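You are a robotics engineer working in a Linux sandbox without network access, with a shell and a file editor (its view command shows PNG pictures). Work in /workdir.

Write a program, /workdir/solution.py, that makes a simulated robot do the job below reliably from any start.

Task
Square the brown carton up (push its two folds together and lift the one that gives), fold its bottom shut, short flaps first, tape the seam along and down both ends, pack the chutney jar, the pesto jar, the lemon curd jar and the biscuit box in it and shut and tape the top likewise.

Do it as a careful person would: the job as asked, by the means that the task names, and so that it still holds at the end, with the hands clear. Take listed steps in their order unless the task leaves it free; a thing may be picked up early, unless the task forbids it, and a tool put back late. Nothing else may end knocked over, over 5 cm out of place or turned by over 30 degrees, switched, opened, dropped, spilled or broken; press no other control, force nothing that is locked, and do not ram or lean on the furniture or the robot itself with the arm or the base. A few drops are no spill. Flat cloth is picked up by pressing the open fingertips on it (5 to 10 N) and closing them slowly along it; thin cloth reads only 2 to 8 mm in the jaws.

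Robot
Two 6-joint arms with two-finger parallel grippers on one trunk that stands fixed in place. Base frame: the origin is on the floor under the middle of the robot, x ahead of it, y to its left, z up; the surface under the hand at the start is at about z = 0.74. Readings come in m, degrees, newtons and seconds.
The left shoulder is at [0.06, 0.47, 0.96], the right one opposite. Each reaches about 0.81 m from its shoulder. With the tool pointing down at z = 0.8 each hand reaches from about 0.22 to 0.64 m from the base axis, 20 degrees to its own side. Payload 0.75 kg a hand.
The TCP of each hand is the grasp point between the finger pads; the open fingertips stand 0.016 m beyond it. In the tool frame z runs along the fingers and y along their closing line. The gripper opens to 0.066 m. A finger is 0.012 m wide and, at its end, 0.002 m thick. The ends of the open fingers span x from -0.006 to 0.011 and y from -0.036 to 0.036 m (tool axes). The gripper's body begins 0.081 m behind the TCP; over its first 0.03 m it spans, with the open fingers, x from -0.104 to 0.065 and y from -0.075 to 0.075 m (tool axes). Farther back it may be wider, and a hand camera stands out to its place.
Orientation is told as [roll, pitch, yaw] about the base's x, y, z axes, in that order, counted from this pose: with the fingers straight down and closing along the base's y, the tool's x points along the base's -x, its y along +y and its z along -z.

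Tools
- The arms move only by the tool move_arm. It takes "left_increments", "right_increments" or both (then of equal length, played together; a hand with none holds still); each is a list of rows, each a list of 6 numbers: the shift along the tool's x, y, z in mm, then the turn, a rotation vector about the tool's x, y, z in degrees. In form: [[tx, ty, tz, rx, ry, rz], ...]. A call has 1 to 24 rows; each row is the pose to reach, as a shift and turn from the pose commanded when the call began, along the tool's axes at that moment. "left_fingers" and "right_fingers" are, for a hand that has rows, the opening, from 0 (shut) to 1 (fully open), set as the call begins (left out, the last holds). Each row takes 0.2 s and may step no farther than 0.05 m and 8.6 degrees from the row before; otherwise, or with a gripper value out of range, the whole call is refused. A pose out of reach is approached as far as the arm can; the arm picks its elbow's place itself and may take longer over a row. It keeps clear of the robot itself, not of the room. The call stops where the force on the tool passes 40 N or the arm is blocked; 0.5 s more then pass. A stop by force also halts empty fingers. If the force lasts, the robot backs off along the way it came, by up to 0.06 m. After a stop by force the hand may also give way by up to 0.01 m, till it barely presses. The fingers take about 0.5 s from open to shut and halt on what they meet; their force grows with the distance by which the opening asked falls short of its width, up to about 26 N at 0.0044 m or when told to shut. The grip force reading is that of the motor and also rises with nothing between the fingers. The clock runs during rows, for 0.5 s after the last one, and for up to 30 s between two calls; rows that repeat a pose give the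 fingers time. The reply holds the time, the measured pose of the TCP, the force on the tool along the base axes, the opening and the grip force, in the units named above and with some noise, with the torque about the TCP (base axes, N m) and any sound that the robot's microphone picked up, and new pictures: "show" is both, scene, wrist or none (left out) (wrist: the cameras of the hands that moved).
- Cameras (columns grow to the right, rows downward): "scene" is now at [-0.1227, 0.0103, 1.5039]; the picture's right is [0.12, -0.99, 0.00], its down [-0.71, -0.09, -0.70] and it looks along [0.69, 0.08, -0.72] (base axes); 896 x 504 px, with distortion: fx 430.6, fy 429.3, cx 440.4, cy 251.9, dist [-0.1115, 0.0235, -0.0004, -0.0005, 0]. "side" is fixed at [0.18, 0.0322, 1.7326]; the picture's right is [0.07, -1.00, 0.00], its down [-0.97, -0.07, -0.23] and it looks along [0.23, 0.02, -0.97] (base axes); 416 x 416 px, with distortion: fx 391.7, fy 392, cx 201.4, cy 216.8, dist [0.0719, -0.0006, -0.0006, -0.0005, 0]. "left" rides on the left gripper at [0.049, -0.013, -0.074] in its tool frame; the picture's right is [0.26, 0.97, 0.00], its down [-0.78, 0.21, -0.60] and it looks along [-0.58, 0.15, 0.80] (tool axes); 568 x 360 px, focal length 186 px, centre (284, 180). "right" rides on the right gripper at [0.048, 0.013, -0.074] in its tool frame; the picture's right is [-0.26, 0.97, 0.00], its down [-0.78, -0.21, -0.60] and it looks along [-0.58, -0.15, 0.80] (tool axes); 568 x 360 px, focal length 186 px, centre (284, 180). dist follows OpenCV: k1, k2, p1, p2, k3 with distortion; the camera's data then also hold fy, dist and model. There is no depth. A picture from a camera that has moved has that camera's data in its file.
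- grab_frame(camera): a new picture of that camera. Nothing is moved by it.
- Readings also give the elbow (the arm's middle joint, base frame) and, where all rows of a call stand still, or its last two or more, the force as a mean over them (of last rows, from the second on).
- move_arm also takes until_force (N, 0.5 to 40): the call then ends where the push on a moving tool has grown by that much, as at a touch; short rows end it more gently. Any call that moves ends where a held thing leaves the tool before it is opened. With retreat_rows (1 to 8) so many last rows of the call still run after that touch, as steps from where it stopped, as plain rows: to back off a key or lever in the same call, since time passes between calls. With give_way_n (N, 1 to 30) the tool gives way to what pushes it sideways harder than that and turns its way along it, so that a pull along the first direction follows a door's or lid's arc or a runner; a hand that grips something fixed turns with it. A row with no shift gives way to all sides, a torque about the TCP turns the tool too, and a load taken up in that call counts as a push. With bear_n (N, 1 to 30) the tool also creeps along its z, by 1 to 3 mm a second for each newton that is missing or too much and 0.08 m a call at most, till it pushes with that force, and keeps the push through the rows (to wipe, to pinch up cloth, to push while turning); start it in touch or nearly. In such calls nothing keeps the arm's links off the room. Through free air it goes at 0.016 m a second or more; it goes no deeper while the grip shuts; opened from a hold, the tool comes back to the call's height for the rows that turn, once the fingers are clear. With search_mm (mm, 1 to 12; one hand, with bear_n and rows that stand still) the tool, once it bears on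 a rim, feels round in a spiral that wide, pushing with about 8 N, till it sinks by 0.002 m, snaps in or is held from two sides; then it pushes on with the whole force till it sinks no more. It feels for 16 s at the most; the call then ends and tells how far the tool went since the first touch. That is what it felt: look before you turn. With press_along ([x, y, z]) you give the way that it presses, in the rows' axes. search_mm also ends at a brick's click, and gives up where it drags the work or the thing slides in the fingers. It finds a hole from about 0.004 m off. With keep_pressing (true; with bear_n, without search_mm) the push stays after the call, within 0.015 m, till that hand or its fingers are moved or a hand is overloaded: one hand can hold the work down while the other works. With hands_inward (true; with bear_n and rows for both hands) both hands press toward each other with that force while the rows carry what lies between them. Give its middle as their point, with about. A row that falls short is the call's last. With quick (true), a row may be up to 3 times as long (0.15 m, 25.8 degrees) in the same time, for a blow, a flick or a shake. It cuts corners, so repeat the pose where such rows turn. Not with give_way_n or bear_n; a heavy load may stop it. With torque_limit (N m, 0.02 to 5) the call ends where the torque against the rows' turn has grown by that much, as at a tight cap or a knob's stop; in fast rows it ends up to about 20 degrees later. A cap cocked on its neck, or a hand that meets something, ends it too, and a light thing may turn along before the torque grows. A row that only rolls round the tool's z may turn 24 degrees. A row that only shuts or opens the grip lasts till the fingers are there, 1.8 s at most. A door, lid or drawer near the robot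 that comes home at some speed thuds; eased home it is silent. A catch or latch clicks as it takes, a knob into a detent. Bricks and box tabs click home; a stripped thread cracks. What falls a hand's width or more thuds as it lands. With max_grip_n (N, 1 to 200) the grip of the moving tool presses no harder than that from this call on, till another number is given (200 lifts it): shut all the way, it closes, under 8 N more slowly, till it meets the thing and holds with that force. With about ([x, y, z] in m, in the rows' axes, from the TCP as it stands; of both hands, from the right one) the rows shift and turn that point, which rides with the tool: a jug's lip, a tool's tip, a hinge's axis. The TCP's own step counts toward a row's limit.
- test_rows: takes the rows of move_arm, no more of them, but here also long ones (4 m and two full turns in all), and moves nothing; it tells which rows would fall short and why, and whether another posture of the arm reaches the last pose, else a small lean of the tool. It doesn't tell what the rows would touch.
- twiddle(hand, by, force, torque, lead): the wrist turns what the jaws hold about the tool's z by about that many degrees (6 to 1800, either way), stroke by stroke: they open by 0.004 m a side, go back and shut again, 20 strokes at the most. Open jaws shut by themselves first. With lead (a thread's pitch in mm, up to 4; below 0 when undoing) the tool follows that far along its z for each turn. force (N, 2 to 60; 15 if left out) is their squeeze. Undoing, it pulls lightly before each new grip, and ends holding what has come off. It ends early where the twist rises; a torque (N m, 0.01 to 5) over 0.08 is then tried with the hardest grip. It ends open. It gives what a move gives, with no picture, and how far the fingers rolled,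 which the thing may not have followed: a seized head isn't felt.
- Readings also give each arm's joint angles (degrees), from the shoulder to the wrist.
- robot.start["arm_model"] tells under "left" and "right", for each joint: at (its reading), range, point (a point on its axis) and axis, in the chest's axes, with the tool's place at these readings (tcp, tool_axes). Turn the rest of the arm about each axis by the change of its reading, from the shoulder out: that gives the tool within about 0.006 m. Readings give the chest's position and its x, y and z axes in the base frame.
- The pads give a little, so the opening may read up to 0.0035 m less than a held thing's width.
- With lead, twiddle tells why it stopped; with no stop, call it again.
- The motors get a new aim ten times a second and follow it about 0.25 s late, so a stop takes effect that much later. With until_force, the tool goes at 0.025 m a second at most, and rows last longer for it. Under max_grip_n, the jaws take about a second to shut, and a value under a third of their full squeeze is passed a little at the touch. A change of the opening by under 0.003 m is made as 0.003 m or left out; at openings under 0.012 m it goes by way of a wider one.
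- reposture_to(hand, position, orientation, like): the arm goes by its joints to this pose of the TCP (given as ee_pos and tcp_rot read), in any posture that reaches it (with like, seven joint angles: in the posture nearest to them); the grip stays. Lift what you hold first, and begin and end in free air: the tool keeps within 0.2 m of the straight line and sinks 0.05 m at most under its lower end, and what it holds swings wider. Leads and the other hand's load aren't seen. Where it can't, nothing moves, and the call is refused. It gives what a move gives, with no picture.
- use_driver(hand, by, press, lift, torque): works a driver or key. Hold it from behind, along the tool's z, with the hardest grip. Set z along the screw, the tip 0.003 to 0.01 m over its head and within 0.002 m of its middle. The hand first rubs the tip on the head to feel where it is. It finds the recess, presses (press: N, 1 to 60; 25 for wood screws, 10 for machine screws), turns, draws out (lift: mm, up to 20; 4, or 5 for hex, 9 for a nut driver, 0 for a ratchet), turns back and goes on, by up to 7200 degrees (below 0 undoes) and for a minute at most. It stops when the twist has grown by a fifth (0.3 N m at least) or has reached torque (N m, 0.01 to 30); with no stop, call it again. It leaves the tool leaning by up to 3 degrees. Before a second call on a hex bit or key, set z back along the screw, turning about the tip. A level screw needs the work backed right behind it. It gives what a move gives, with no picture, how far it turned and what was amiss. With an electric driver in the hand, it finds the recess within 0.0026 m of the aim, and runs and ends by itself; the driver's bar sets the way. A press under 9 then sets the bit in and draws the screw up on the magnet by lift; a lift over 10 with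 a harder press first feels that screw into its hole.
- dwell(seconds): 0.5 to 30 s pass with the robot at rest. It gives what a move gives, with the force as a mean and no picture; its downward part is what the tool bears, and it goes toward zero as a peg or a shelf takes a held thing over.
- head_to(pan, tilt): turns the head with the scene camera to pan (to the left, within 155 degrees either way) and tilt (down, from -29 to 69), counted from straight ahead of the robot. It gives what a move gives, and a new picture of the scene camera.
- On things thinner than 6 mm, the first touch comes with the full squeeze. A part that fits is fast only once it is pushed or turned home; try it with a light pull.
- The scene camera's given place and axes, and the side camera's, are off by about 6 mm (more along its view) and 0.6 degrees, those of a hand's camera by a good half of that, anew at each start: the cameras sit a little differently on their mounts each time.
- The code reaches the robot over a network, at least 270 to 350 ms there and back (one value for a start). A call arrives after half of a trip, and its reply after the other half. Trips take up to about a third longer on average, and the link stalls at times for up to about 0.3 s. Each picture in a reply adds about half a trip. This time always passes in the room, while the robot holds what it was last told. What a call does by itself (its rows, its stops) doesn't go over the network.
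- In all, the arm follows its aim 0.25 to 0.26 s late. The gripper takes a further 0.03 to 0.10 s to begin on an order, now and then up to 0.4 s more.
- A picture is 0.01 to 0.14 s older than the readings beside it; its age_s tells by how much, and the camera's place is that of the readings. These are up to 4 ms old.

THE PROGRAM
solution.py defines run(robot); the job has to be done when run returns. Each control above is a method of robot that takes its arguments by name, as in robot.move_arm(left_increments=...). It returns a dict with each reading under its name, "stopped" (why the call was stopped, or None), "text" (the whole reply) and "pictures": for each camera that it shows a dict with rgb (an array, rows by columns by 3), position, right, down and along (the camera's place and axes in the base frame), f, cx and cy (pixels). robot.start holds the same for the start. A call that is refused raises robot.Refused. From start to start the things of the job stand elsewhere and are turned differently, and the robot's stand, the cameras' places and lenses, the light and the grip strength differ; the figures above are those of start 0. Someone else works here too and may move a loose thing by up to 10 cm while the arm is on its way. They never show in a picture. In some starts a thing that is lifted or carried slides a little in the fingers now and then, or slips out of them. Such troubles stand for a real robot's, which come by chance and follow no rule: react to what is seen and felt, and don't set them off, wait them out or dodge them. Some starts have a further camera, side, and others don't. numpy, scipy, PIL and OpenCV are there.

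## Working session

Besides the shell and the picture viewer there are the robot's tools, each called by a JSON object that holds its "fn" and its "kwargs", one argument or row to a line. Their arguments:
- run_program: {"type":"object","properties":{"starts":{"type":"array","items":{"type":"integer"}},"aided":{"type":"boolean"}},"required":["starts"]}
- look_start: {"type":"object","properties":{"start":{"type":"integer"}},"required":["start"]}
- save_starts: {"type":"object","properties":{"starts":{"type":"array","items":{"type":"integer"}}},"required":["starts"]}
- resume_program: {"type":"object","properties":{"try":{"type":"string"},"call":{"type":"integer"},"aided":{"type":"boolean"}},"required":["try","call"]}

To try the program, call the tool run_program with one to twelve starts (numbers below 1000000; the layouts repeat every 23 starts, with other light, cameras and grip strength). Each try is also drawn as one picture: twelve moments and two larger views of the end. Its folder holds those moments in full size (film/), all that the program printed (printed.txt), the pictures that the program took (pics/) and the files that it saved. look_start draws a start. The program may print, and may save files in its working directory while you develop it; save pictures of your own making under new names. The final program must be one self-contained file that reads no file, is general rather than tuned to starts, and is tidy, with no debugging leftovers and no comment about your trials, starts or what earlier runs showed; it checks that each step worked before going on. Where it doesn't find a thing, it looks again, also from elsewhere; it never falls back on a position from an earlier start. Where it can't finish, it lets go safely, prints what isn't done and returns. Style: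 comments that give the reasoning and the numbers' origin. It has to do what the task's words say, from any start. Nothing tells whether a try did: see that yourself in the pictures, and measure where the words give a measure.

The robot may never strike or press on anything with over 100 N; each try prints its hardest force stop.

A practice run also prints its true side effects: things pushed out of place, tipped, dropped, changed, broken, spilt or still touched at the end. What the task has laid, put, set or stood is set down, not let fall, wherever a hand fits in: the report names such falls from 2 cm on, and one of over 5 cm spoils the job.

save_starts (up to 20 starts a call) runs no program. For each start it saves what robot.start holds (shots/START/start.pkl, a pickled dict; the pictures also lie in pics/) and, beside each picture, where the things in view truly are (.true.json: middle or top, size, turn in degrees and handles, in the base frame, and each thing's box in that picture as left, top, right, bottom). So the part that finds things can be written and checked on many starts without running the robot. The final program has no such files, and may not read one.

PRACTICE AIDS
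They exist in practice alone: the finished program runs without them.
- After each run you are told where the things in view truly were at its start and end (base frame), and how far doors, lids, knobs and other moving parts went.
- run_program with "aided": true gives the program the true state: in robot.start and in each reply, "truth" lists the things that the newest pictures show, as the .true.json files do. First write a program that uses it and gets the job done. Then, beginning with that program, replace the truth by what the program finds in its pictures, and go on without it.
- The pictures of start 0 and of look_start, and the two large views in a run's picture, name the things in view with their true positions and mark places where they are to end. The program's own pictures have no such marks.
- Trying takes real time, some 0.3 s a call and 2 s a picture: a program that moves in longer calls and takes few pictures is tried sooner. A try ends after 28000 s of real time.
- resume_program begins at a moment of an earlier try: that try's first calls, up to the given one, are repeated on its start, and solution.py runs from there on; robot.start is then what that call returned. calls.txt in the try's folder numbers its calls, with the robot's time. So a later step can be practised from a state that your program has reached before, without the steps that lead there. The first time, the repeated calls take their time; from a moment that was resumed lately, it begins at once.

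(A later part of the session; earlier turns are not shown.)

```bash
cd /workdir; cat L; cat TR; ls runs | tail -12; sed -n 1,200p runs/117_start62/log.txt | grep -n -v "^  \[" | cut -c1-210 | sed -n 15,70p
```

```text
#!/bin/bash
# L [run-prefix] [grep pattern]
r=${1:-$(ls /workdir/runs | sort | tail -1 | cut -c1-3)}
for d in /workdir/runs/$r*/; do echo "---- $(basename $d)"; grep -E -- "${2:-.}" $d/log.txt | tail -${N:-200} | cut -c1-${W:-190}; done; date +%H:%M
#!/bin/bash
# TR run from to : trace lines joined with their truth
awk -v a=$2 -v b=$3 '/^[0-9]/{on=($1>=a&&$1<=b); if(on) printf "\n%s",$0; next} on{sub(/^ +/," "); printf "%s",$0} END{print ""}' /workdir/runs/$1/trace.txt | sed -E "s/ q5 [-0-9]+//g; s/ g(0\.[0-9]|6[56]\.[0-9])//g; ${SED:-}" | cut -c1-${W:-230}
113_start52
114_start52
115_start48
116_start48
117_start10
117_start22
117_start47
117_start48
117_start5
117_start52
117_start57
117_start62
15:== lift_tube call 152 t 261
16:#154 lift_tube:1266 sh(97) T (459 -173 780) yaw -78 tilt 90 c29 u(-0 0 0 0) | d(-2 0 -1) r(0 -0 0) c0 u(0 1 1 -1)
17:#163 lift_tube:1282 sh(93) T (316 -130 879) yaw -112 tilt 5 c29 u(-0 0 -5 0) | d(2 -1 0) r(0 1 0) c1 u(0 3 4 -1)
18:#180 set_down:1332 sh(87) T (385 -98 877) yaw 147 tilt 5 c82 u(-0 -2 -4 -4) | d(-6 1 5) r(-0 -0 0) c-2 u(-1 3 4 1)
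19:#189 set_down:1338 sh(92) T (385 -88 866) yaw 147 tilt 0 c81 u(-0 -2 -1 -4) | d(0 -0 -1) r(-0 0 1) c-1 u(1 14 1 1)
20:#190 seal:1828 sh(93) T (385 -88 866) yaw 147 tilt 0 c81 u(-0 -2 -1 -4) | d(0 -0 -1) r(-0 0 1) c-1 u(1 16 1 1)
21:== fold_flaps call 190 t 328
22:#192 take_flaps:1421 sh(94) T (385 -88 866) yaw 147 tilt 0 c81 u(-0 -2 -1 -4) | d(0 -0 -1) r(-0 0 1) c-1 u(3 1 0 0)
23:#200 loosen_short_flaps:1449 sh(91) T (390 -90 866) yaw 147 tilt 0 c81 u(15 -1 -4 -4) | d(-1 0 -1) r(0 0 0) c-1 u(3 0 -0 0)
24:== fold_short_flaps call 200 t 345
25:#201 fold_short_flaps:1492 sh(91) T (390 -90 866) yaw 147 tilt 0 c81 u(15 -1 -4 -4) | d(-0 -0 -1) r(0 0 0) c-1 u(3 0 -0 0)
26:#204 check_unmoved:1411 sh(89) T (390 -90 866) yaw 147 tilt 0 c81 u(15 -1 -4 -4) | d(0 -0 -1) r(0 0 0) c-1 u(3 0 -0 0)
27:#215 fold_short_flaps:1501 sh(93) T (382 -93 866) yaw 144 tilt 0 c87 u(103 91 -4 -5) | d(1 0 -1) r(0 -0 0) c-0 u(-3 -2 0 1)
28:#217 fold_short_flaps:1509 sh(91) T (379 -92 866) yaw 143 tilt 0 c87 u(56 47 -4 -5) | d(-0 -0 -2) r(0 -0 0) c-1 u(-4 3 1 0)
29:#224 fold_short_flaps:1501 sh(90) T (379 -93 866) yaw 142 tilt 0 c88 u(105 91 -4 -5) | d(1 -0 -2) r(0 0 0) c-0 u(2 -2 -0 1)
30:== fold_left_flap call 228 t 386
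31:#229 fold_left_flap:1543 sh(91) T (379 -94 866) yaw 142 tilt 0 c88 u(95 95 -4 -5) | d(1 0 -2) r(0 0 0) c-1 u(-5 -6 0 0)
32:#244 fold_left_flap:1557 sh(68 28 44) x3 T (364 -114 865) yaw 142 tilt 1 c87 u(97 96 -4 17) l(1 -1 10 -3) | d(3 1 -2) r(0 0 -0) c-1 u(-7 -8 0 46)
33:** 244 While shutting and taping the bottom: the left flap jams, and the carton slides. seal:1835 fold_flaps:1623 fold_left_flap:1558
34:== let_go call 244 t 405
35:#252 seal:1828 sh(92) T (365 -116 866) yaw 141 tilt 0 c89 u(60 66 -4 3) | d(1 -0 -3) r(0 0 1) c-0 u(-10 -10 1 -0)
36:== fold_flaps' call 252 t 422
37:#253 loosen_short_flaps:1449 sh(91) T (365 -116 866) yaw 141 tilt 0 c89 u(60 66 -4 3) | d(1 -0 -3) r(0 0 0) c-0 u(-10 -7 0 -0)
38:== fold_short_flaps' call 253 t 422
39:#254 fold_short_flaps:1492 sh(92) T (365 -116 866) yaw 141 tilt 0 c89 u(60 66 -4 3) | d(1 -0 -3) r(0 0 0) c-0 u(-10 -6 0 -0)
40:#257 check_unmoved:1411 sh(90) T (365 -116 866) yaw 141 tilt 0 c89 u(60 66 -4 3) | d(2 -0 -4) r(0 1 0) c-0 u(-10 -5 -0 0)
41:#265 fold_short_flaps:1501 sh(85) T (369 -118 867) yaw 142 tilt 0 c88 u(106 92 -4 3) | d(1 0 -4) r(-0 0 0) c-0 u(-1 -4 -0 1)
42:== fold_left_flap' call 269 t 450
43:#270 fold_left_flap:1543 sh(90) T (369 -118 866) yaw 142 tilt 0 c88 u(96 96 -4 3) | d(2 -0 -3) r(-0 0 0) c-0 u(-6 -7 -0 0)
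44:** 270 While shutting and taping the bottom: the left arm cannot reach [0.467 0.007 1.016]. seal:1835 fold_flaps:1623 fold_left_flap:1553 travel:346 move:293 aim:194
45:== let_go' call 270 t 450
46:#278 seal:1828 sh(91) T (370 -118 866) yaw 142 tilt 0 c88 u(62 65 -4 3) | d(2 -1 -4) r(0 0 0) c-0 u(23 13 0 -0)
47:== fold_flaps'' call 278 t 460
48:#279 loosen_short_flaps:1449 sh(91) T (370 -118 866) yaw 142 tilt 0 c88 u(62 65 -4 3) | d(2 -1 -4) r(0 0 0) c0 u(23 11 0 -0)
49:== fold_short_flaps'' call 279 t 460
50:#280 fold_short_flaps:1492 sh(91) T (370 -118 866) yaw 142 tilt 0 c88 u(62 65 -4 3) | d(3 -1 -4) r(0 0 0) c0 u(23 9 0 -0)
51:#283 check_unmoved:1411 sh(91) T (370 -118 866) yaw 142 tilt 0 c88 u(62 65 -4 3) | d(3 -1 -4) r(0 0 0) c0 u(23 8 0 1)
52:#291 fold_short_flaps:1501 sh(89) T (373 -121 866) yaw 142 tilt 0 c88 u(108 94 -4 3) | d(3 -0 -4) r(0 0 0) c0 u(-1 -5 0 1)
53:== fold_left_flap'' call 295 t 488
54:#296 fold_left_flap:1543 sh(91) T (373 -121 866) yaw 142 tilt 0 c88 u(97 97 -4 3) | d(3 -0 -4) r(0 0 0) c-0 u(-7 -9 0 -0)
55:** 296 While shutting and taping the bottom: the left arm cannot reach [0.475 0.003 1.02 ]. seal:1835 fold_flaps:1623 fold_left_flap:1553 travel:343 posture:165
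56:== let_go'' call 296 t 488
57:#304 seal:1828 sh(92) T (374 -121 866) yaw 142 tilt 0 c88 u(64 65 -4 3) | d(3 -0 -5) r(0 0 0) c0 u(26 15 0 -1)
58:== fold_flaps''' call 304 t 499
59:#305 loosen_short_flaps:1449 sh(92) T (374 -121 866) yaw 142 tilt 0 c88 u(64 65 -4 3) | d(3 -0 -5) r(0 0 0) c0 u(26 12 0 -1)
60:== fold_short_flaps''' call 305 t 499
61:#306 fold_short_flaps:1492 sh(92) T (374 -121 866) yaw 142 tilt 0 c88 u(64 65 -4 3) | d(3 -0 -5) r(0 0 0) c0 u(26 10 0 -1)
62:#309 check_unmoved:1411 sh(92) T (374 -121 866) yaw 142 tilt 0 c88 u(64 65 -4 3) | d(3 -1 -5) r(0 0 0) c0 u(26 9 0 -2)
63:#317 fold_short_flaps:1501 sh(89) T (377 -123 866) yaw 141 tilt 0 c88 u(109 96 -4 3) | d(3 -1 -5) r(0 0 0) c0 u(-2 -7 0 0)
64:== fold_left_flap''' call 321 t 527
65:#322 fold_left_flap:1543 sh(92) T (377 -123 866) yaw 141 tilt 0 c88 u(97 98 -4 3) | d(3 -1 -5) r(0 0 0) c-0 u(-7 -9 0 -0)
66:** 322 While shutting and taping the bottom: the left arm cannot reach [ 0.48  -0.001  1.02 ]. seal:1835 fold_flaps:1623 fold_left_flap:1553 travel:343 posture:165
67:== let_go''' call 322 t 527
68:** 328 NOT DONE shutting and taping the bottom
69:== end call 328 t 537
70:#329 run:2365 end T (377 -123 866) yaw 141 tilt 0 c88 u(64 66 -4 3)
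```

```bash
cd /workdir; sed -n 1,200p runs/117_start10/log.txt | grep -n -v "^  \[" | cut -c1-210 | sed -n 15,60p
```

```text
15:#141 lift_tube:1282 sh(91) T (312 -149 879) yaw -113 tilt 4 c29 u(-0 0 -3 0) | d(3 -3 -3) r(-0 1 0) c1 u(1 3 4 -0)
16:#158 set_down:1332 sh(89) T (378 -111 876) yaw 148 tilt 5 c83 u(-0 -1 -3 -7) | d(-3 -1 4) r(-1 0 0) c-1 u(0 3 3 3)
17:#165 set_down:1338 sh(91) T (381 -105 866) yaw 148 tilt 0 c83 u(-0 -1 -0 -7) | d(-1 -1 -1) r(-0 0 -0) c-1 u(1 1 0 1)
18:#166 seal:1828 sh(92) T (381 -105 866) yaw 148 tilt 0 c83 u(-0 -1 -0 -7) | d(-0 -1 -1) r(-1 0 -0) c-1 u(1 1 0 1)
19:== fold_flaps call 166 t 298
20:#168 take_flaps:1421 sh(94) T (381 -105 866) yaw 148 tilt 0 c83 u(-0 -1 -0 -7) | d(-1 -1 -1) r(-1 0 -0) c-1 u(1 2 0 1)
21:#177 take_flaps:1421 sh(91) T (381 -104 866) yaw 149 tilt 0 c81 u(-0 15 -0 -7) | d(-0 -2 -1) r(-0 0 -0) c-1 u(2 1 0 1)
22:#185 loosen_short_flaps:1449 sh(88) T (383 -103 866) yaw 149 tilt 0 c80 u(14 15 -2 -7) | d(-1 -2 -1) r(-0 0 -0) c-1 u(4 2 -0 1)
23:== fold_short_flaps call 185 t 332
24:#186 fold_short_flaps:1492 sh(89) T (383 -103 866) yaw 149 tilt 0 c80 u(14 15 -2 -7) | d(-1 -2 -2) r(-0 0 -0) c-1 u(4 2 -0 1)
25:#189 check_unmoved:1411 sh(85) T (383 -103 866) yaw 149 tilt 0 c80 u(14 15 -2 -7) | d(-1 -2 -2) r(-0 0 -0) c-1 u(4 1 0 15)
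26:** 227 While shutting and taping the bottom: the short flaps jam. seal:1835 fold_flaps:1621 fold_short_flaps:1500 push_short_flaps:1481
27:== let_go call 227 t 396
28:#235 seal:1828 sh(85) T (389 -138 866) yaw 149 tilt 0 c85 u(28 48 -6 -11) | d(-2 -1 -2) r(-0 1 0) c-1 u(22 2 0 -0)
29:== fold_flaps' call 235 t 408
30:#236 loosen_short_flaps:1449 sh(85) T (389 -138 866) yaw 149 tilt 0 c85 u(28 48 -6 -11) | d(-2 -1 -3) r(-0 1 0) c-1 u(22 -1 -0 0)
31:== fold_short_flaps' call 236 t 408
32:#237 fold_short_flaps:1492 sh(85) T (389 -138 866) yaw 149 tilt 0 c85 u(28 48 -6 -11) | d(-2 -1 -3) r(-0 1 0) c-1 u(22 -2 -0 0)
33:#240 check_unmoved:1411 sh(78) T (389 -138 866) yaw 149 tilt 0 c85 u(28 48 -6 -11) | d(-2 -1 -3) r(-0 1 1) c-1 u(22 1 -0 0)
34:#248 fold_short_flaps:1501 sh(82) T (396 -142 866) yaw 148 tilt 0 c88 u(110 91 -6 -11) | d(-1 -1 -3) r(-0 0 -0) c-0 u(-10 -3 0 1)
35:#250 fold_short_flaps:1509 sh(82) T (395 -142 866) yaw 147 tilt 0 c88 u(60 51 -6 -11) | d(-1 -2 -3) r(-0 0 1) c-1 u(-8 -2 1 -1)
36:#257 fold_short_flaps:1501 sh(85) T (395 -143 866) yaw 147 tilt 0 c87 u(111 92 -6 -11) | d(-0 -2 -3) r(-0 0 0) c-0 u(-11 -3 0 1)
37:== fold_left_flap call 261 t 447
38:#262 fold_left_flap:1543 sh(85) T (395 -144 866) yaw 147 tilt 0 c87 u(96 96 -6 -11) | d(-0 -1 -3) r(-0 0 1) c-1 u(-6 -6 1 0)
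39:** 262 While shutting and taping the bottom: the left arm cannot reach [ 0.47  -0.009  1.019]. seal:1835 fold_flaps:1623 fold_left_flap:1553 travel:346 move:293 aim:194
40:== let_go' call 262 t 447
41:#270 seal:1828 sh(85) T (393 -142 866) yaw 147 tilt 0 c87 u(64 56 -6 -11) | d(0 -2 -4) r(-0 0 0) c-1 u(26 26 0 -0)
42:== fold_flaps'' call 270 t 458
43:#271 loosen_short_flaps:1449 sh(86) T (393 -142 866) yaw 147 tilt 0 c87 u(64 56 -6 -11) | d(0 -2 -4) r(-0 0 0) c-1 u(26 24 0 -0)
44:== fold_short_flaps'' call 271 t 458
45:#272 fold_short_flaps:1492 sh(86) T (393 -142 866) yaw 147 tilt 0 c87 u(64 56 -6 -11) | d(0 -2 -4) r(-0 1 0) c-1 u(26 22 -0 -0)
46:#275 check_unmoved:1411 sh(81) T (393 -142 866) yaw 147 tilt 0 c87 u(64 56 -6 -11) | d(1 -2 -4) r(-0 1 0) c-1 u(26 20 -0 0)
47:#283 fold_short_flaps:1501 sh(84) T (396 -145 866) yaw 146 tilt 0 c88 u(110 93 -6 -11) | d(0 -1 -4) r(-0 0 0) c-0 u(-10 -3 0 0)
48:== fold_left_flap' call 287 t 487
49:#288 fold_left_flap:1543 sh(88) T (396 -145 866) yaw 146 tilt 0 c88 u(97 96 -6 -11) | d(0 -2 -4) r(-0 0 0) c-0 u(-7 -8 0 0)
50:** 288 While shutting and taping the bottom: the left arm cannot reach [ 0.485 -0.012  1.019]. seal:1835 fold_flaps:1623 fold_left_flap:1553 travel:343 posture:165
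51:== let_go'' call 288 t 487
52:#296 seal:1828 sh(89) T (396 -144 866) yaw 146 tilt 0 c87 u(65 57 -6 -11) | d(0 -1 -4) r(-0 1 -0) c-1 u(-15 -2 0 -0)
53:== fold_flaps''' call 296 t 498
54:#297 loosen_short_flaps:1449 sh(89) T (396 -144 866) yaw 146 tilt 0 c87 u(65 57 -6 -11) | d(0 -1 -4) r(-0 1 -0) c-1 u(-15 1 0 -0)
55:== fold_short_flaps''' call 297 t 498
56:#298 fold_short_flaps:1492 sh(89) T (396 -144 866) yaw 146 tilt 0 c87 u(65 57 -6 -11) | d(0 -1 -5) r(-0 1 -0) c-1 u(-15 3 0 -0)
57:#301 check_unmoved:1411 sh(87) T (396 -144 866) yaw 146 tilt 0 c87 u(65 57 -6 -11) | d(1 -2 -5) r(-0 1 -0) c-1 u(-15 5 0 -1)
58:#309 fold_short_flaps:1501 sh(89) T (397 -145 866) yaw 146 tilt 0 c87 u(112 93 -6 -11) | d(1 -2 -5) r(-0 0 -0) c-0 u(-12 -3 0 0)
59:== fold_left_flap'' call 313 t 527
60:#314 fold_left_flap:1543 sh(90) T (397 -146 866) yaw 146 tilt 0 c88 u(97 97 -6 -11) | d(1 -2 -5) r(-0 0 -0) c-0 u(-7 -8 0 -0)
```

```bash
cd /workdir; ./TR 117_start62 228 245; ./TR 117_start10 187 228; cat src/d_square.py | sed -n 205,365p
```

```text
228 fold_short_flaps:1516 l(299 269 1065) lag(0 1 1) F(-3 4 -5)
230 fold_left_flap:1553 l(466 20 1017) lag(-0 0 2) F(-15 8 0)
231 fold_left_flap:1554 l(447 -4 968) lag(1 1 1) F(-10 7 1)
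232 fold_left_flap:1554 l(447 -5 967) lag(1 1 2) F(-14 9 1)
233 fold_left_flap:1556 l(430 -20 974) lag(11 8 -1) F(11 -7 -3)
234 fold_left_flap:1556 l(426 -30 980) lag(6 5 -3) F(16 -8 -3)
235 fold_left_flap:1556 l(424 -34 981) lag(1 0 -3) F(2 1 -2)
236 fold_left_flap:1556 l(420 -41 979) lag(-2 -2 -3) F(6 0 -0)
237 fold_left_flap:1556 l(416 -46 979) lag(-4 -5 -6) F(-10 13 1)
238 fold_left_flap:1556 l(415 -52 970) lag(-9 -6 -1) F(-2 8 6)
239 fold_left_flap:1556 l(413 -58 965) lag(-12 -8 -3) F(-2 9 6)
240 fold_left_flap:1556 l(411 -63 951) lag(-16 -11 0) F(5 3 8)
241 fold_left_flap:1556 l(411 -64 945) lag(-18 -12 1) F(-8 14 7)
245 let_go:2150 l(415 -61 945) lag(-4 -3 0) F(17 -12 -4) r(364 -108 907) lag(-0 0 0) F(4 6 2)

187 fold_short_flaps:1496 r(429 -153 1022) lag(-0 -0 -0) F(-8 -8 -5)
188 fold_short_flaps:1496 l(292 -54 1019) lag(1 1 -1) F(-2 7 -1)
190 fold_short_flaps:1499 l(293 -53 966) lag(0 1 1) F(-1 -0 3) r(429 -155 970) lag(-0 1 1) F(9 8 2)
191 fold_short_flaps:1499 l(293 -52 963) lag(1 -1 4) F(2 -9 -0) r(429 -154 974) lag(-0 -0 -3) F(-6 -4 -3)
192 fold_short_flaps:1500 l(314 -60 960) lag(-4 -2 -0) F(-4 11 0) r(412 -143 967) lag(2 -2 1) F(11 7 3)
193 fold_short_flaps:1500 l(319 -71 951) lag(4 1 -1) F(-8 12 4) r(406 -143 960) lag(-6 6 -2) F(12 3 3)
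194 fold_short_flaps:1500 l(322 -78 947) lag(8 4 -6) F(-8 12 8) r(401 -141 955) lag(-9 9 -2) F(13 4 6)
195 fold_short_flaps:1500 l(323 -83 944) lag(11 6 -11) F(-6 3 16) r(397 -140 951) lag(-14 13 -3) F(10 -1 3)
196 fold_short_flaps:1500 l(324 -87 941) lag(13 8 -18) F(-8 7 22) r(393 -137 943) lag(-14 13 -6) F(8 -1 11)
197 fold_short_flaps:1500 l(321 -87 949) lag(3 0 -6) F(-1 4 -2) r(397 -141 951) lag(-4 3 -6) F(-1 -3 -3)
198 fold_short_flaps:1500 l(327 -89 939) lag(11 10 -19) F(-5 -1 19) r(392 -136 940) lag(-15 13 -6) F(6 -2 10)
199 fold_short_flaps:1500 l(324 -90 949) lag(2 2 -8) F(-2 5 -2) r(397 -138 949) lag(-4 1 -7) F(-4 -6 -2)
200 fold_short_flaps:1500 l(327 -89 938) lag(11 10 -21) F(-5 2 22) r(394 -137 937) lag(-17 14 -7) F(6 -4 14) g63.8
201 fold_short_flaps:1500 l(325 -90 948) lag(2 1 -8) F(-2 5 -2) r(397 -138 942) lag(-3 1 -3) F(-6 -5 -1)
202 fold_short_flaps:1500 l(328 -90 938) lag(11 10 -23) F(-5 -1 22) r(397 -139 933) lag(-21 17 -6) F(9 -4 15) g63.0
203 fold_short_flaps:1500 l(326 -89 947) lag(2 -0 -7) F(-0 3 -2) r(399 -140 936) lag(-2 0 -1) F(-6 -7 -1)
204 fold_short_flaps:1500 l(327 -90 940) lag(12 10 -25) F(-8 4 25) r(396 -142 928) lag(-21 19 -4) F(10 -3 16) g62.2
205 fold_short_flaps:1500 l(327 -91 952) lag(0 1 -11) F(-1 5 -1) r(396 -141 930) lag(0 -1 -1) F(-4 -3 -1)
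206 fold_short_flaps:1500 l(327 -91 940) lag(11 11 -25) F(-9 7 26) r(397 -142 926) lag(-22 20 -5) F(7 -5 18) g61.9
207 fold_short_flaps:1500 l(326 -91 952) lag(1 1 -11) F(-0 2 -2) r(397 -142 932) lag(-1 -0 -4) F(-0 1 1)
208 fold_short_flaps:1500 l(329 -90 942) lag(10 11 -27) F(-7 5 28) r(397 -142 924) lag(-22 20 -7) F(7 -5 19) g61.9
209 fold_short_flaps:1500 l(328 -91 954) lag(0 1 -10) F(-1 4 -2) r(397 -140 931) lag(-0 -2 -5) F(-5 -3 -2)
210 fold_short_flaps:1500 l(329 -90 942) lag(9 11 -27) F(-6 2 27) r(397 -142 925) lag(-22 20 -9) F(8 -7 19) g61.3
211 fold_short_flaps:1500 l(328 -91 954) lag(1 1 -10) F(-1 4 -2) r(398 -141 932) lag(-1 -0 -5) F(-3 -1 -0)
212 fold_short_flaps:1500 l(329 -90 942) lag(9 10 -27) F(-7 5 27) r(397 -142 924) lag(-22 20 -8) F(6 -6 18) g61.3
213 fold_short_flaps:1500 l(329 -90 953) lag(0 0 -10) F(-0 5 -3) r(397 -141 932) lag(-0 -1 -6) F(-5 -4 -1)
214 fold_short_flaps:1500 l(329 -89 941) lag(9 10 -26) F(-7 4 26) r(397 -141 925) lag(-22 20 -9) F(8 -6 20) g61.0
215 fold_short_flaps:1500 l(328 -89 952) lag(2 0 -9) F(-2 5 -3) r(397 -141 930) lag(0 -1 -4) F(-3 -2 -2)
216 fold_short_flaps:1500 l(330 -90 941) lag(9 10 -26) F(-6 2 25) r(398 -143 922) lag(-23 22 -6) F(6 -7 16) g61.9
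217 fold_short_flaps:1500 l(328 -89 951) lag(2 -0 -9) F(-1 4 -2) r(399 -143 927) lag(-1 -1 -3) F(-2 -2 -2)
218 fold_short_flaps:1500 l(330 -90 941) lag(9 10 -25) F(-6 3 26) r(399 -144 922) lag(-24 22 -6) F(8 -5 19) g61.6
219 fold_short_flaps:1500 l(329 -90 953) lag(1 1 -11) F(-1 0 -2) r(398 -143 926) lag(1 -1 -2) F(-3 -2 -1)
220 fold_short_flaps:1500 l(330 -90 940) lag(8 10 -25) F(-5 1 25) r(399 -146 920) lag(-24 25 -5) F(7 -8 14) g62.4
221 fold_short_flaps:1500 l(330 -90 952) lag(1 1 -10) F(-1 5 -3) r(399 -146 926) lag(0 -0 -4) F(3 4 0)
222 fold_short_flaps:1500 l(331 -89 939) lag(7 9 -24) F(-4 3 24) r(401 -147 921) lag(-26 25 -5) F(8 -8 15) g62.2
223 fold_short_flaps:1500 l(330 -89 950) lag(1 1 -10) F(-1 4 -3) r(401 -146 928) lag(-0 -1 -5) F(-3 -2 -1)
224 fold_short_flaps:1500 l(332 -88 938) lag(6 8 -23) F(-5 2 24) r(401 -147 920) lag(-26 25 -5) F(6 -10 14) g62.2
225 fold_short_flaps:1500 l(332 -88 949) lag(1 1 -10) F(-1 4 -2) r(401 -146 926) lag(-0 -1 -4) F(-3 -2 -2)
226 fold_short_flaps:1500 l(332 -88 939) lag(6 9 -24) F(-7 3 26) r(401 -148 920) lag(-26 26 -4) F(7 -10 14) g62.7
227 fold_short_flaps:1500 l(331 -89 950) lag(1 1 -10) F(-1 5 -1) r(401 -147 925) lag(0 -1 -3) F(-2 0 -2)
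228 let_go:2150 l(331 -89 950) lag(1 0 -0) F(1 -2 -2) r(401 -146 925) lag(-0 -0 -0) F(5 6 2)
        body.move({left: stop, right: pose}, push={right: way * 6}, step=0.012, swing=4)
    body.move({}, push={right: 0 * Z})


def open_tube(job):
    """From the flat carton to a tube that lies open by about 30 degrees."""
    body = job.body
    left, right = body.arms
    place = squaring_place(job)
    for attempt in range(6):
        if job.locate(LYING).corner > 23:
            return
        if job.carton.corner < 7:
            body.travel({right: PARKED})
            job.carton = lying(*flat_frame(job.carton))
            drag_flat(job, place, 0.014)
        with contextlib.suppress(Stopped):
            pop_open(job, attempt)
        across = flat_frame(job.carton)[1]
        body.move({right: [right.shifted(across * 0.015), right.shifted(across * 0.015 + Z * 0.1)],
                   left: [left.shifted(Z * 0.03 - across * 0.015), left.shifted(Z * 0.15 - across * 0.03)]},
                  push={right: 0 * Z})
        body.travel({left: PARKED})
    raise Failed("the carton does not pop open")


def holds_card(arm):
    """A 3.5 mm board reads 2 to 4 mm in the jaws."""
    return 0.0013 < arm.gap < 0.007


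def pinch(crease, outward, angle, back):
    """The hand that holds a flap by its free edge, `angle` degrees inward from upright."""
    flap = turn(np.cross(outward, Z), angle) @ Z
    return crease + flap * 0.05, tool_axes(-flap, back)


def long_flaps(body, place, yaw, corner, spreads=(0, 0)):
    """Both hands' poses on the long flaps of a tube that hangs 2 cm above `place`.

    They hold toward opposite corners, so that bringing them together squares the tube.
    """
    centre, along = place + Z * (FLAP + HEIGHT + 0.02), heading(yaw)
    side, half = np.cross(Z, along), heading(yaw + corner) * WIDTH / 2
    return {body.left: pinch(centre - half - along * 0.04, -side, -spreads[0], along),
            body.right: pinch(centre + half + along * 0.02, side, -spreads[1], along)}


def lift_tube(job, place):
    """Take the lying tube by its upper bottom flap and let it hang bottom up."""
    body, right = job.body, job.body.right
    for _ in range(3):
        body.move({right: roof_grasp(job.carton, 0.03, 0.11, 75)}, fingers={right: 0.65})
        tube = job.locate(LYING)
        way = [roof_grasp(tube, *stage) for stage in ROOF_WAY]
        body.place({right: way[0]}, step=0.02, swing=4)
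        body.place({right: way[1:]}, step=0.012, swing=4)
        body.grip({right: 0})
        if holds_card(right):
            break
        body.grip({right: 0.65})
        body.move({right: way[1::-1]}, step=0.012, swing=4)
    else:
        raise Failed("the right hand does not get hold of the tube's flap")
    job.aloft = right,
    # Turning about the level long edge keeps the tube's weight from shearing it.
    hung = long_flaps(body, place + vec(-0.035, -0.05, 0), -112, tube.corner)[right]
    body.place({right: [roof_grasp(tube, -0.01, 0.07, 32), roof_grasp(tube, -0.02, 0.135, 50),
                        roof_grasp(tube, -0.02, 0.18, 90), hung]}, step=0.015, swing=4)
    job.locate(HANGING, guess=tube.carried(roof_grasp(tube, 0, 0, 0), right.pose))


def lift_standing_tube(job, place):
    """Take a tube that already stands, but askew, by its right flap."""
    body, right = job.body, job.body.right
    tube = take_flaps(job, {right: lambda carton: nip(carton, RIGHT, carton.upper[RIGHT], carton.along, 0, 0.02)})
    job.aloft, start = (right,), right.pose
    hung = long_flaps(body, place + vec(-0.02, -0.02, 0), np.interp(tube.corner, (30, 90), (-115, -155)), tube.corner)[right]
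    body.place({right: [right.shifted(Z * 0.02), hung]}, step=0.012, swing=4)
    job.locate(HANGING, guess=tube.carried(start, right.pose))


def bend_square(job, place):
    """The left hand takes the other long flap, both bend the hanging tube square, and the right sets it down."""
    body = job.body
    left, right = body.arms
    for _ in range(3):
        along = unit(flat(job.carton.along))
        point, axes = pinch(job.carton.crease(LEFT)[0] - along * 0.04, np.cross(along, Z), 0, along)
        # Wider open, the inner finger would land on the short flap next to this one.
        body.travel({left: (point + Z * 0.06 + Y * 0.02, axes)}, fingers={left: 0.42})
        body.place({left: (point + Z * 0.045, axes)})
        body.move({left: (point, axes)}, step=0.015)
        body.grip({left: 0})
        if holds_card(left) and left.lag[2] > -0.008:
            break
        body.grip({left: 0.42})
        body.move({left: left.shifted(Z * 0.07)})
        job.locate(HANGING, left)
    else:
        raise Failed("the left hand does not get hold of the tube's flap")
    # The creases spring back by about 47 degrees: bent to their limit of 135 they leave the tube square.
    # A crease is stiff till it has once been bent by 20 degrees.  The left flap is loosened here, for a
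    # push to fold it later; the right one stays stiff, for the short flaps to square the tube against.
    for x, y, yaw, corner, spreads in (
            (-0.025, -0.03, -135, 60, (5, 5)), (-0.015, 0, -155, 90, (20, 5)), (-0.015, 0.01, -170, 115, (40, 5)),
            (-0.015, 0.01, -175, 148, (52, 5)), (-0.015, 0.01, -175, 122, (30, 5)), (-0.025, 0.02, -172, 104, (-8, 6))):
        if corner > min(job.carton.corner, 89):
            body.move(long_flaps(body, place + vec(x, y, 0), yaw, corner, spreads), step=0.01, swing=4)
    body.grip({left: 0.7})
    body.move({left: left.shifted(Z * 0.05 + Y * 0.03)})
    body.travel({left: PARKED})


def set_down(job, place):
    """The right hand, which holds the right long flap, stands the tube on `place`."""
    body, right = job.body, job.body.right
    over = long_flaps(body, place, bearing(TAPING), 90)[right]
    body.place({right: over}, step=0.01, swing=4)
    tube = job.locate(HANGING, guess=standing(place, TAPING).changed(changes(height=0.02)))
    body.move({right: right.shifted(flat(place - tube.centre) - Z * 0.008)}, step=0.01)
    body.feel({right: -Z}, 0.025, lag=0.002, step=0.003)
    job.aloft = ()
    body.grip({right: 0.7})
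    body.move({right: right.shifted(Z * 0.06)})
    job.locate(STANDING, guess=standing(place, TAPING).but(corner=tube.corner))


def sight_flat(job, view):
    """Seek the flat carton all over the table."""
    carton, shares = job.eyes.fit(view.search(lying(vec(0.46, -0.08, 0), -Y), 120, 60), FLAT, [view])
    job.carton = carton if shares[0] > 0.6 else None
    return job.carton


def get_ready(job):
    """Find the things, bring the flat carton between the hands and calibrate on it."""
    body = job.body
    for arm in body.arms:
        body.reposture(arm, ASIDE)
    body.call("head_to", pan=-5, tilt=52)  # the head then stays, so that its camera's calibration holds
    job.survey()
    job.seek("carton", lambda view: sight_flat(job, view), body.right, vec(0.45, -0.15, 0))
    drag_flat(job, squaring_place(job), 0.04)
    calibrate(job)
    job.survey()


def square_up(job):
    """Make a square tube of the carton and stand it bottom up."""
    place = job.free_place(0.365, -0.09, TAPING, 0.08, 0.03)
    bending = vec(0.345, place[1] + 0.01, TABLE)
    if job.carton.up[2] < 0.5:
        open_tube(job)
        lift_tube(job, bending)
    else:
        lift_standing_tube(job, bending)
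    bend_square(job, bending)
    set_down(job, place)
    if abs(job.carton.corner - 90) > 15:
        raise Failed("the tube does not stay square")
```

```bash
cd /workdir; CROP=280,120,620,400 SC=2 COLS=2 python3 dev/pic.py 117_start62:229,244 117_start10:189,235
```

```text
(1360, 1120)
```

View /workdir/v/m.png

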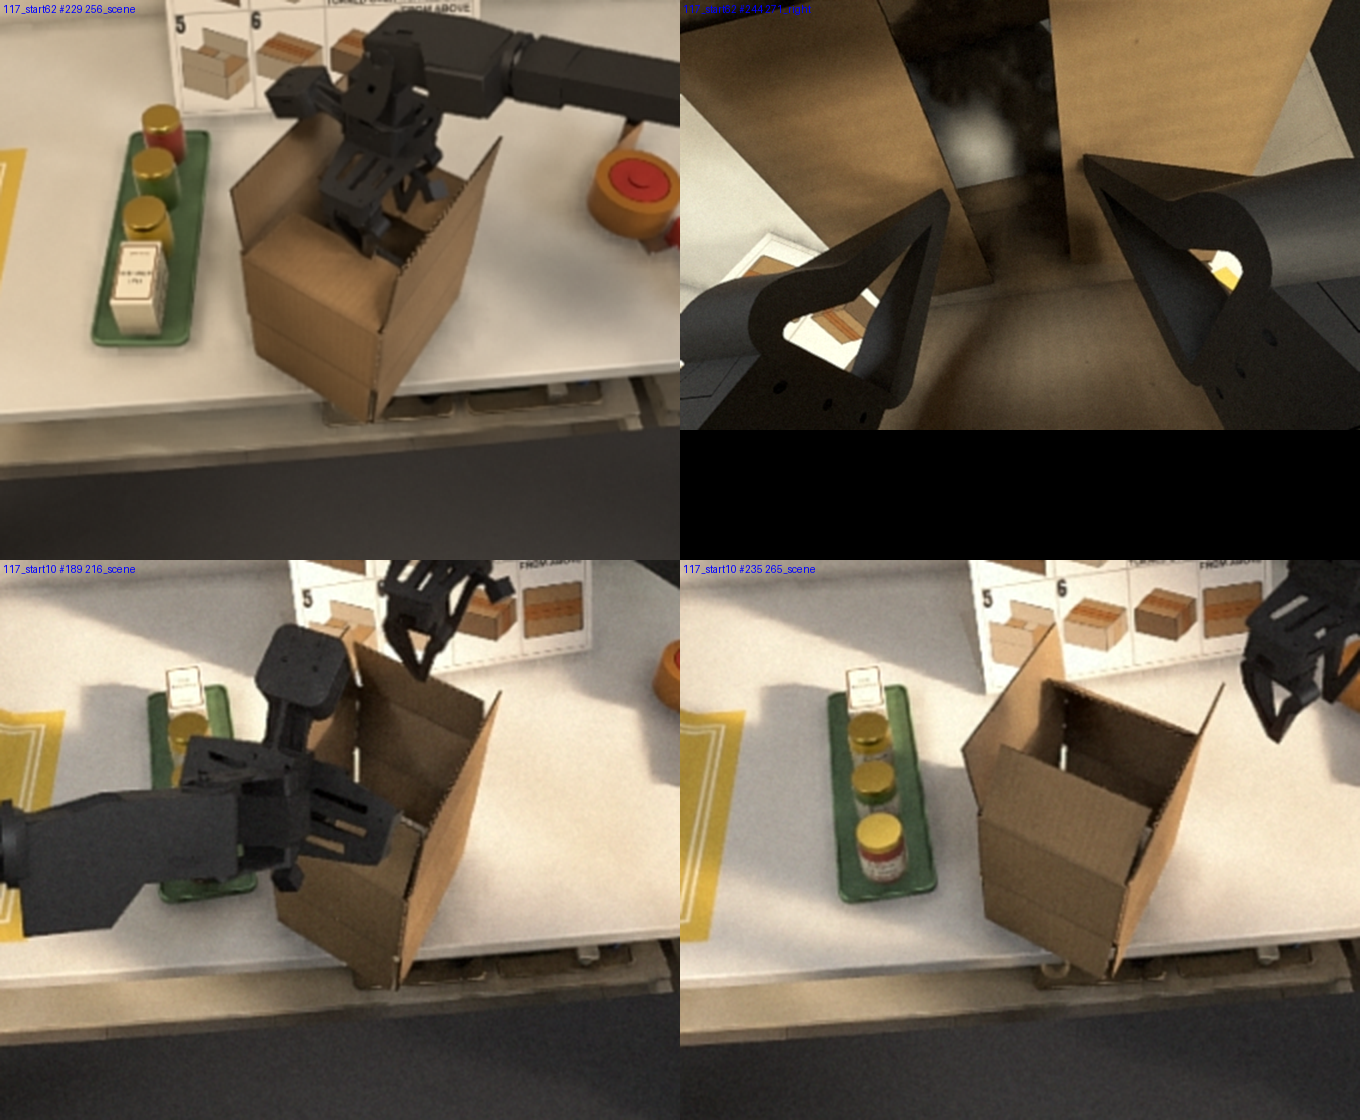

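```bash
cd /workdir; for d in runs/1{03,11,17}_*; do echo "$(basename $d) $(grep -E 'set_down' $d/log.txt | tail -1 | sed -E 's/.* T //; s/\|.*//') // $(grep -E 'fold_left_flap:|check_unm' $d/log.txt | head -3 | sed -E 's/.* T //; s/\|.*//; s/tilt [0-9]+//' | tr '\n' ';')"; done | cut -c1-250; ./TR 117_start62 163 182;  ./TR 117_start48 150 200 | grep bend_sq
```

```text
103_start10 (384 -92 866) yaw 160 tilt 0 c83 u(-0 -0 -0 -7)  // (385 -94 866) yaw 160  c79 u(14 14 -3 -7) ;(387 -123 866) yaw 157  c84 u(33 45 -4 -12) ;(393 -128 866) yaw 155  c88 u(96 96 -4 -12) ;
103_start24 (358 -61 866) yaw 160 tilt 0 c82 u(-0 -1 -1 -3)  // (363 -63 866) yaw 160  c80 u(14 15 -4 -4) ;(366 -75 866) yaw 160  c87 u(95 95 -4 -7) ;(365 -79 866) yaw 159  c87 u(97 96 -4 46) ;
103_start25  // 
103_start27 (354 -67 866) yaw 159 tilt 0 c83 u(0 -1 -0 -6)  // (360 -73 866) yaw 160  c82 u(15 16 -3 -6) ;(357 -95 866) yaw 159  c88 u(97 97 -3 -11) ;(358 -98 866) yaw 158  c87 u(98 98 -3 47) ;
103_start29 (387 -43 866) yaw 160 tilt 0 c82 u(-0 -1 -1 -3)  // (399 -47 866) yaw 160  c82 u(15 15 -3 -3) ;(400 -61 866) yaw 154  c88 u(96 97 -4 -7) ;(400 -64 866) yaw 154  c87 u(97 98 -4 46) ;
103_start3 (351 -68 866) yaw 158 tilt 0 c82 u(0 -1 -2 -3)  // (355 -68 866) yaw 159  c80 u(15 15 -4 -4) ;(351 -81 866) yaw 154  c87 u(95 95 -4 -7) ;(351 -82 866) yaw 154  c87 u(96 96 -4 48) ;
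103_start31 (355 -71 866) yaw 161 tilt 0 c82 u(0 -1 -2 -5)  // (362 -73 866) yaw 161  c81 u(14 15 -3 -5) ;(352 -82 866) yaw 155  c88 u(97 97 -3 -9) ;(351 -84 866) yaw 155  c87 u(98 99 -3 45) ;
103_start5 (348 -71 866) yaw 160 tilt 0 c81 u(-0 -1 -2 -4)  // (359 -76 866) yaw 161  c80 u(15 14 -2 -4) ;(355 -88 866) yaw 158  c87 u(93 94 -3 -8) ;(354 -89 866) yaw 158  c87 u(95 95 -3 49) ;
111_start47 (355 -64 866) yaw 158 tilt 0 c81 u(0 -1 -1 -4)  // (359 -64 866) yaw 158  c81 u(15 15 -4 -4) ;(347 -73 866) yaw 154  c88 u(96 96 -4 -9) ;(347 -81 866) yaw 152  c87 u(98 97 -4 57) l(1 -1 5 -0) ;
111_start48 (366 -61 866) yaw 160 tilt 0 c82 u(-0 -0 0 -6)  // (375 -66 866) yaw 161  c81 u(14 14 -2 -6) ;(375 -75 866) yaw 158  c87 u(94 94 -2 -10) ;(375 -78 866) yaw 158  c87 u(96 98 -2 54) ;
111_start49 (356 -61 866) yaw 160 tilt 0 c83 u(-0 -1 -0 -3)  // (361 -64 866) yaw 161  c82 u(15 15 -3 -3) ;(361 -73 866) yaw 159  c87 u(94 94 -3 -7) ;(362 -77 866) yaw 158  c87 u(96 97 -3 54) ;
111_start52 (382 -39 866) yaw 160 tilt 0 c82 u(-0 -1 -1 -4)  // (388 -39 866) yaw 161  c80 u(15 15 -4 -4) ;(373 -49 866) yaw 154  c88 u(95 95 -4 -8) ;(373 -51 866) yaw 154  c87 u(97 97 -4 62) ;
111_start53 (378 -45 866) yaw 159 tilt 0 c81 u(-0 -1 -2 -4)  // (384 -47 866) yaw 159  c79 u(15 15 -4 -4) ;(375 -61 866) yaw 153  c88 u(98 99 -4 -8) ;(375 -63 866) yaw 153  c87 u(99 100 -4 59) ;
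111_start57  // 
111_start62 (386 -45 866) yaw 160 tilt 0 c82 u(0 -1 -1 -4)  // (393 -50 866) yaw 161  c80 u(15 15 -4 -4) ;(395 -64 866) yaw 157  c87 u(94 95 -4 -8) ;(396 -73 866) yaw 157  c87 u(96 96 -4 38) l(1 -1 5 -2) ;
111_start67 (357 -59 866) yaw 160 tilt 0 c81 u(0 -1 -1 -4)  // (366 -64 866) yaw 160  c81 u(15 15 -3 -4) ;(368 -76 866) yaw 158  c87 u(97 98 -4 -7) ;(370 -82 866) yaw 159  c87 u(98 99 -4 46) ;
117_start10 (381 -105 866) yaw 148 tilt 0 c83 u(-0 -1 -0 -7)  // (383 -103 866) yaw 149  c80 u(14 15 -2 -7) ;(389 -138 866) yaw 149  c85 u(28 48 -6 -11) ;(395 -144 866) yaw 147  c87 u(96 96 -6 -11) ;
117_start22 (364 -85 866) yaw 147 tilt 0 c82 u(0 -1 -0 -4)  // (367 -85 866) yaw 148  c82 u(15 15 -3 -4) ;(351 -82 866) yaw 146  c87 u(96 95 -3 -8) ;(350 -84 866) yaw 145  c87 u(97 97 -3 59) ;
117_start47 (366 -88 866) yaw 148 tilt 0 c82 u(-0 -1 -2 -4)  // (367 -89 866) yaw 148  c80 u(15 15 -4 -4) ;(358 -96 866) yaw 145  c87 u(96 96 -4 -9) ;(357 -98 866) yaw 145  c87 u(98 97 -4 56) ;
117_start48 (370 -84 866) yaw 148 tilt 0 c82 u(0 -1 -0 -5)  // (374 -85 866) yaw 149  c81 u(14 14 -3 -5) ;(377 -92 866) yaw 146  c88 u(95 96 -2 -9) ;(376 -94 866) yaw 146  c87 u(97 98 -2 58) ;
117_start5 (355 -93 866) yaw 149 tilt 0 c82 u(-0 -1 -2 -5)  // (362 -97 866) yaw 149  c82 u(14 14 -2 -5) ;(364 -109 866) yaw 146  c87 u(92 93 -2 -10) ;(364 -110 866) yaw 146  c87 u(94 95 -2 51) ;
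117_start52 (380 -80 866) yaw 148 tilt 0 c82 u(-0 -1 -1 -4)  // (381 -80 866) yaw 148  c80 u(15 15 -4 -4) ;(379 -87 866) yaw 145  c88 u(94 95 -4 -8) ;(378 -93 866) yaw 145  c87 u(96 97 -4 51) l(1 -1 5 1) ;
117_start57  // 
117_start62 (385 -88 866) yaw 147 tilt 0 c81 u(-0 -2 -1 -4)  // (390 -90 866) yaw 147  c81 u(15 -1 -4 -4) ;(379 -94 866) yaw 142  c88 u(95 95 -4 -5) ;(364 -114 865) yaw 142  c87 u(97 96 -4 17) l(1 -1 10 -3) ;

164 bend_square:1303 l(317 3 1019) lag(1 -0 -1) F(-7 14 -6) g28.0
165 bend_square:1304 l(316 -16 1004) lag(1 -1 0) F(-6 12 -4) g28.0
166 bend_square:1304 l(317 -19 1004) lag(0 2 -0) F(-5 9 -3) g28.0
167 bend_square:1305 l(317 -18 960) lag(0 1 -1) F(1 -2 5) g28.0
168 bend_square:1306 l(318 -18 958) lag(-0 1 1) F(5 -10 12) g2.5
169 bend_square:1321 l(332 -4 968) lag(-5 -3 1) F(9 -16 3) g2.5 r(329 -199 971) lag(-1 1 -2) F(-7 -5 -3) g2.5
170 bend_square:1321 l(335 21 963) lag(-6 -5 4) F(7 -11 -1) g2.8 r(344 -159 971) lag(1 -0 -2) F(-6 -5 -1) g2.5
171 bend_square:1321 l(328 25 956) lag(-6 -4 5) F(7 -8 -2) g3.1 r(352 -139 971) lag(2 1 -2) F(-5 -5 -0) g2.5
172 bend_square:1321 l(318 7 948) lag(-17 -13 8) F(2 6 0) g3.4 r(381 -118 968) lag(-4 9 0) F(-9 -14 0) g3.1
173 bend_square:1321 l(326 13 962) lag(-3 -3 2) F(-4 8 -2) g2.5 r(356 -136 968) lag(-1 1 1) F(5 7 2) g2.5
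174 bend_square:1321 l(333 11 970) lag(-1 -1 -1) F(-7 15 -3) g2.5 r(330 -138 966) lag(-1 2 3) F(7 7 -1) g2.5
175 bend_square:1322 l(334 11 969) lag(-2 -1 -1) F(-8 15 -4) g45.9
176 bend_square:1323 l(334 42 1020) lag(-2 -1 -1) F(8 -15 4) g45.9
177 bend_square:1324 l(299 270 1065) lag(-1 -0 1) F(4 -5 4) g45.9
178 set_down:1331 r(320 -143 970) lag(-0 -0 -1) F(-5 -6 -3) g2.5
179 set_down:1331 r(319 -142 969) lag(0 -1 -0) F(1 1 3) g2.5
181 set_down:1333 r(316 -138 961) lag(-1 2 0) F(0 -0 4) g2.5
182 set_down:1334 r(316 -137 958) lag(-0 1 0) F(0 -0 4) g2.5
```

```bash
cd /workdir; for r in 111_start62 117_start52 117_start48 117_start5 117_start22 117_start47 111_start67; do echo "$r: $(grep 'fold_left_flap' runs/$r/trace.txt | head -12 | tail -9 | sed -E 's/.*lag(\([^)]*\)).*/\1/' | tr '\n' ' ')"; done; for r in 111_start62 117_start52 117_start48 117_start5 117_start22 117_start47 111_start67; do echo "$r: $(grep 'bend_square' runs/$r/trace.txt | grep ' r(' | sed -E 's/^[0-9]+ [a-z_:0-9]+ l\([^)]*\) lag(\([^)]*\)) F\([^)]*\) (g[0-9.]+).*/\1\2/' | tr '\n' ' ')"; done
```

```text
111_start62: (7 7 4) (5 4 3) (1 0 3) (-0 -1 3) (-3 -4 2) (-5 -5 -1) (-6 -3 -2) (-9 -6 -7) (-14 -9 -14) 
117_start52: (9 8 -5) (5 3 -2) (1 -1 -1) (-2 -2 -4) (-5 -4 -5) (-8 -7 -1) (-8 -5 -2) (-7 -4 -2) (-8 -6 -4) 
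117_start48: (11 7 -2) (7 2 2) (3 -2 3) (0 -3 2) (-1 -4 0) (-4 -5 -1) (-4 -4 -1) (-3 -2 -1) (-3 -3 -2) 
117_start5: (10 8 0) (5 5 -1) (2 3 -5) (-0 1 -5) (-3 0 -4) (-6 -2 -6) (-5 -1 -6) (-4 1 -4) (-6 -1 -7) 
117_start22: (10 7 -1) (7 2 3) (4 -0 3) (1 -2 2) (-2 -3 -1) (-5 -5 -3) (-3 -3 -3) (-2 -1 -2) (-4 -2 -4) 
117_start47: (10 7 -3) (6 3 1) (2 -1 1) (-1 -3 -1) (-2 -3 -2) (-4 -4 -3) (-3 -3 -3) (-2 -1 -2) (-4 -3 -6) 
111_start67: (6 5 1) (5 3 2) (1 0 1) (-1 -2 1) (-1 -2 -0) (-3 -3 -1) (-3 -3 -1) (-4 -4 -5) (-8 -7 -12) 
111_start62: (-4 -3 1)g2.5 (-5 -5 3)g2.8 (-4 -5 6)g3.1 (-16 -12 9)g3.4 (-2 -2 2)g2.5 (-4 -1 -2)g2.5 
117_start52: (-6 -5 1)g2.4 (-6 -7 5)g2.7 (-5 -7 6)g3.0 (-16 -13 6)g3.5 (-2 -3 2)g2.4 (-3 -1 -3)g2.4 
117_start48: (-4 -3 3)g2.5 (-4 -6 6)g3.2 (-4 -7 8)g3.4 (-12 -13 9)g3.7 (-2 -3 2)g2.9 (-2 -2 0)g2.5 
117_start5: (-5 -2 1)g2.5 (-6 -6 4)g3.1 (-5 -6 5)g3.4 (-18 -14 3)g3.5 (-2 -1 -0)g2.6 (-2 -1 -2)g2.5 
117_start22: (-3 -2 -1)g2.3 (-4 -6 3)g2.6 (-5 -6 5)g3.0 (-14 -13 7)g3.3 (-1 -3 1)g2.6 (-3 -1 -2)g2.3 
117_start47: (-6 -4 2)g2.3 (-6 -5 4)g2.7 (-5 -4 6)g3.1 (-18 -14 9)g3.5 (-1 -3 3)g2.3 (-3 -2 -2)g2.3 
111_start67: (-5 -3 2)g2.4 (-5 -5 4)g2.7 (-5 -5 6)g3.2 (-18 -13 9)g3.6 (-1 -2 2)g2.7 (-4 -2 -4)g2.7 
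```

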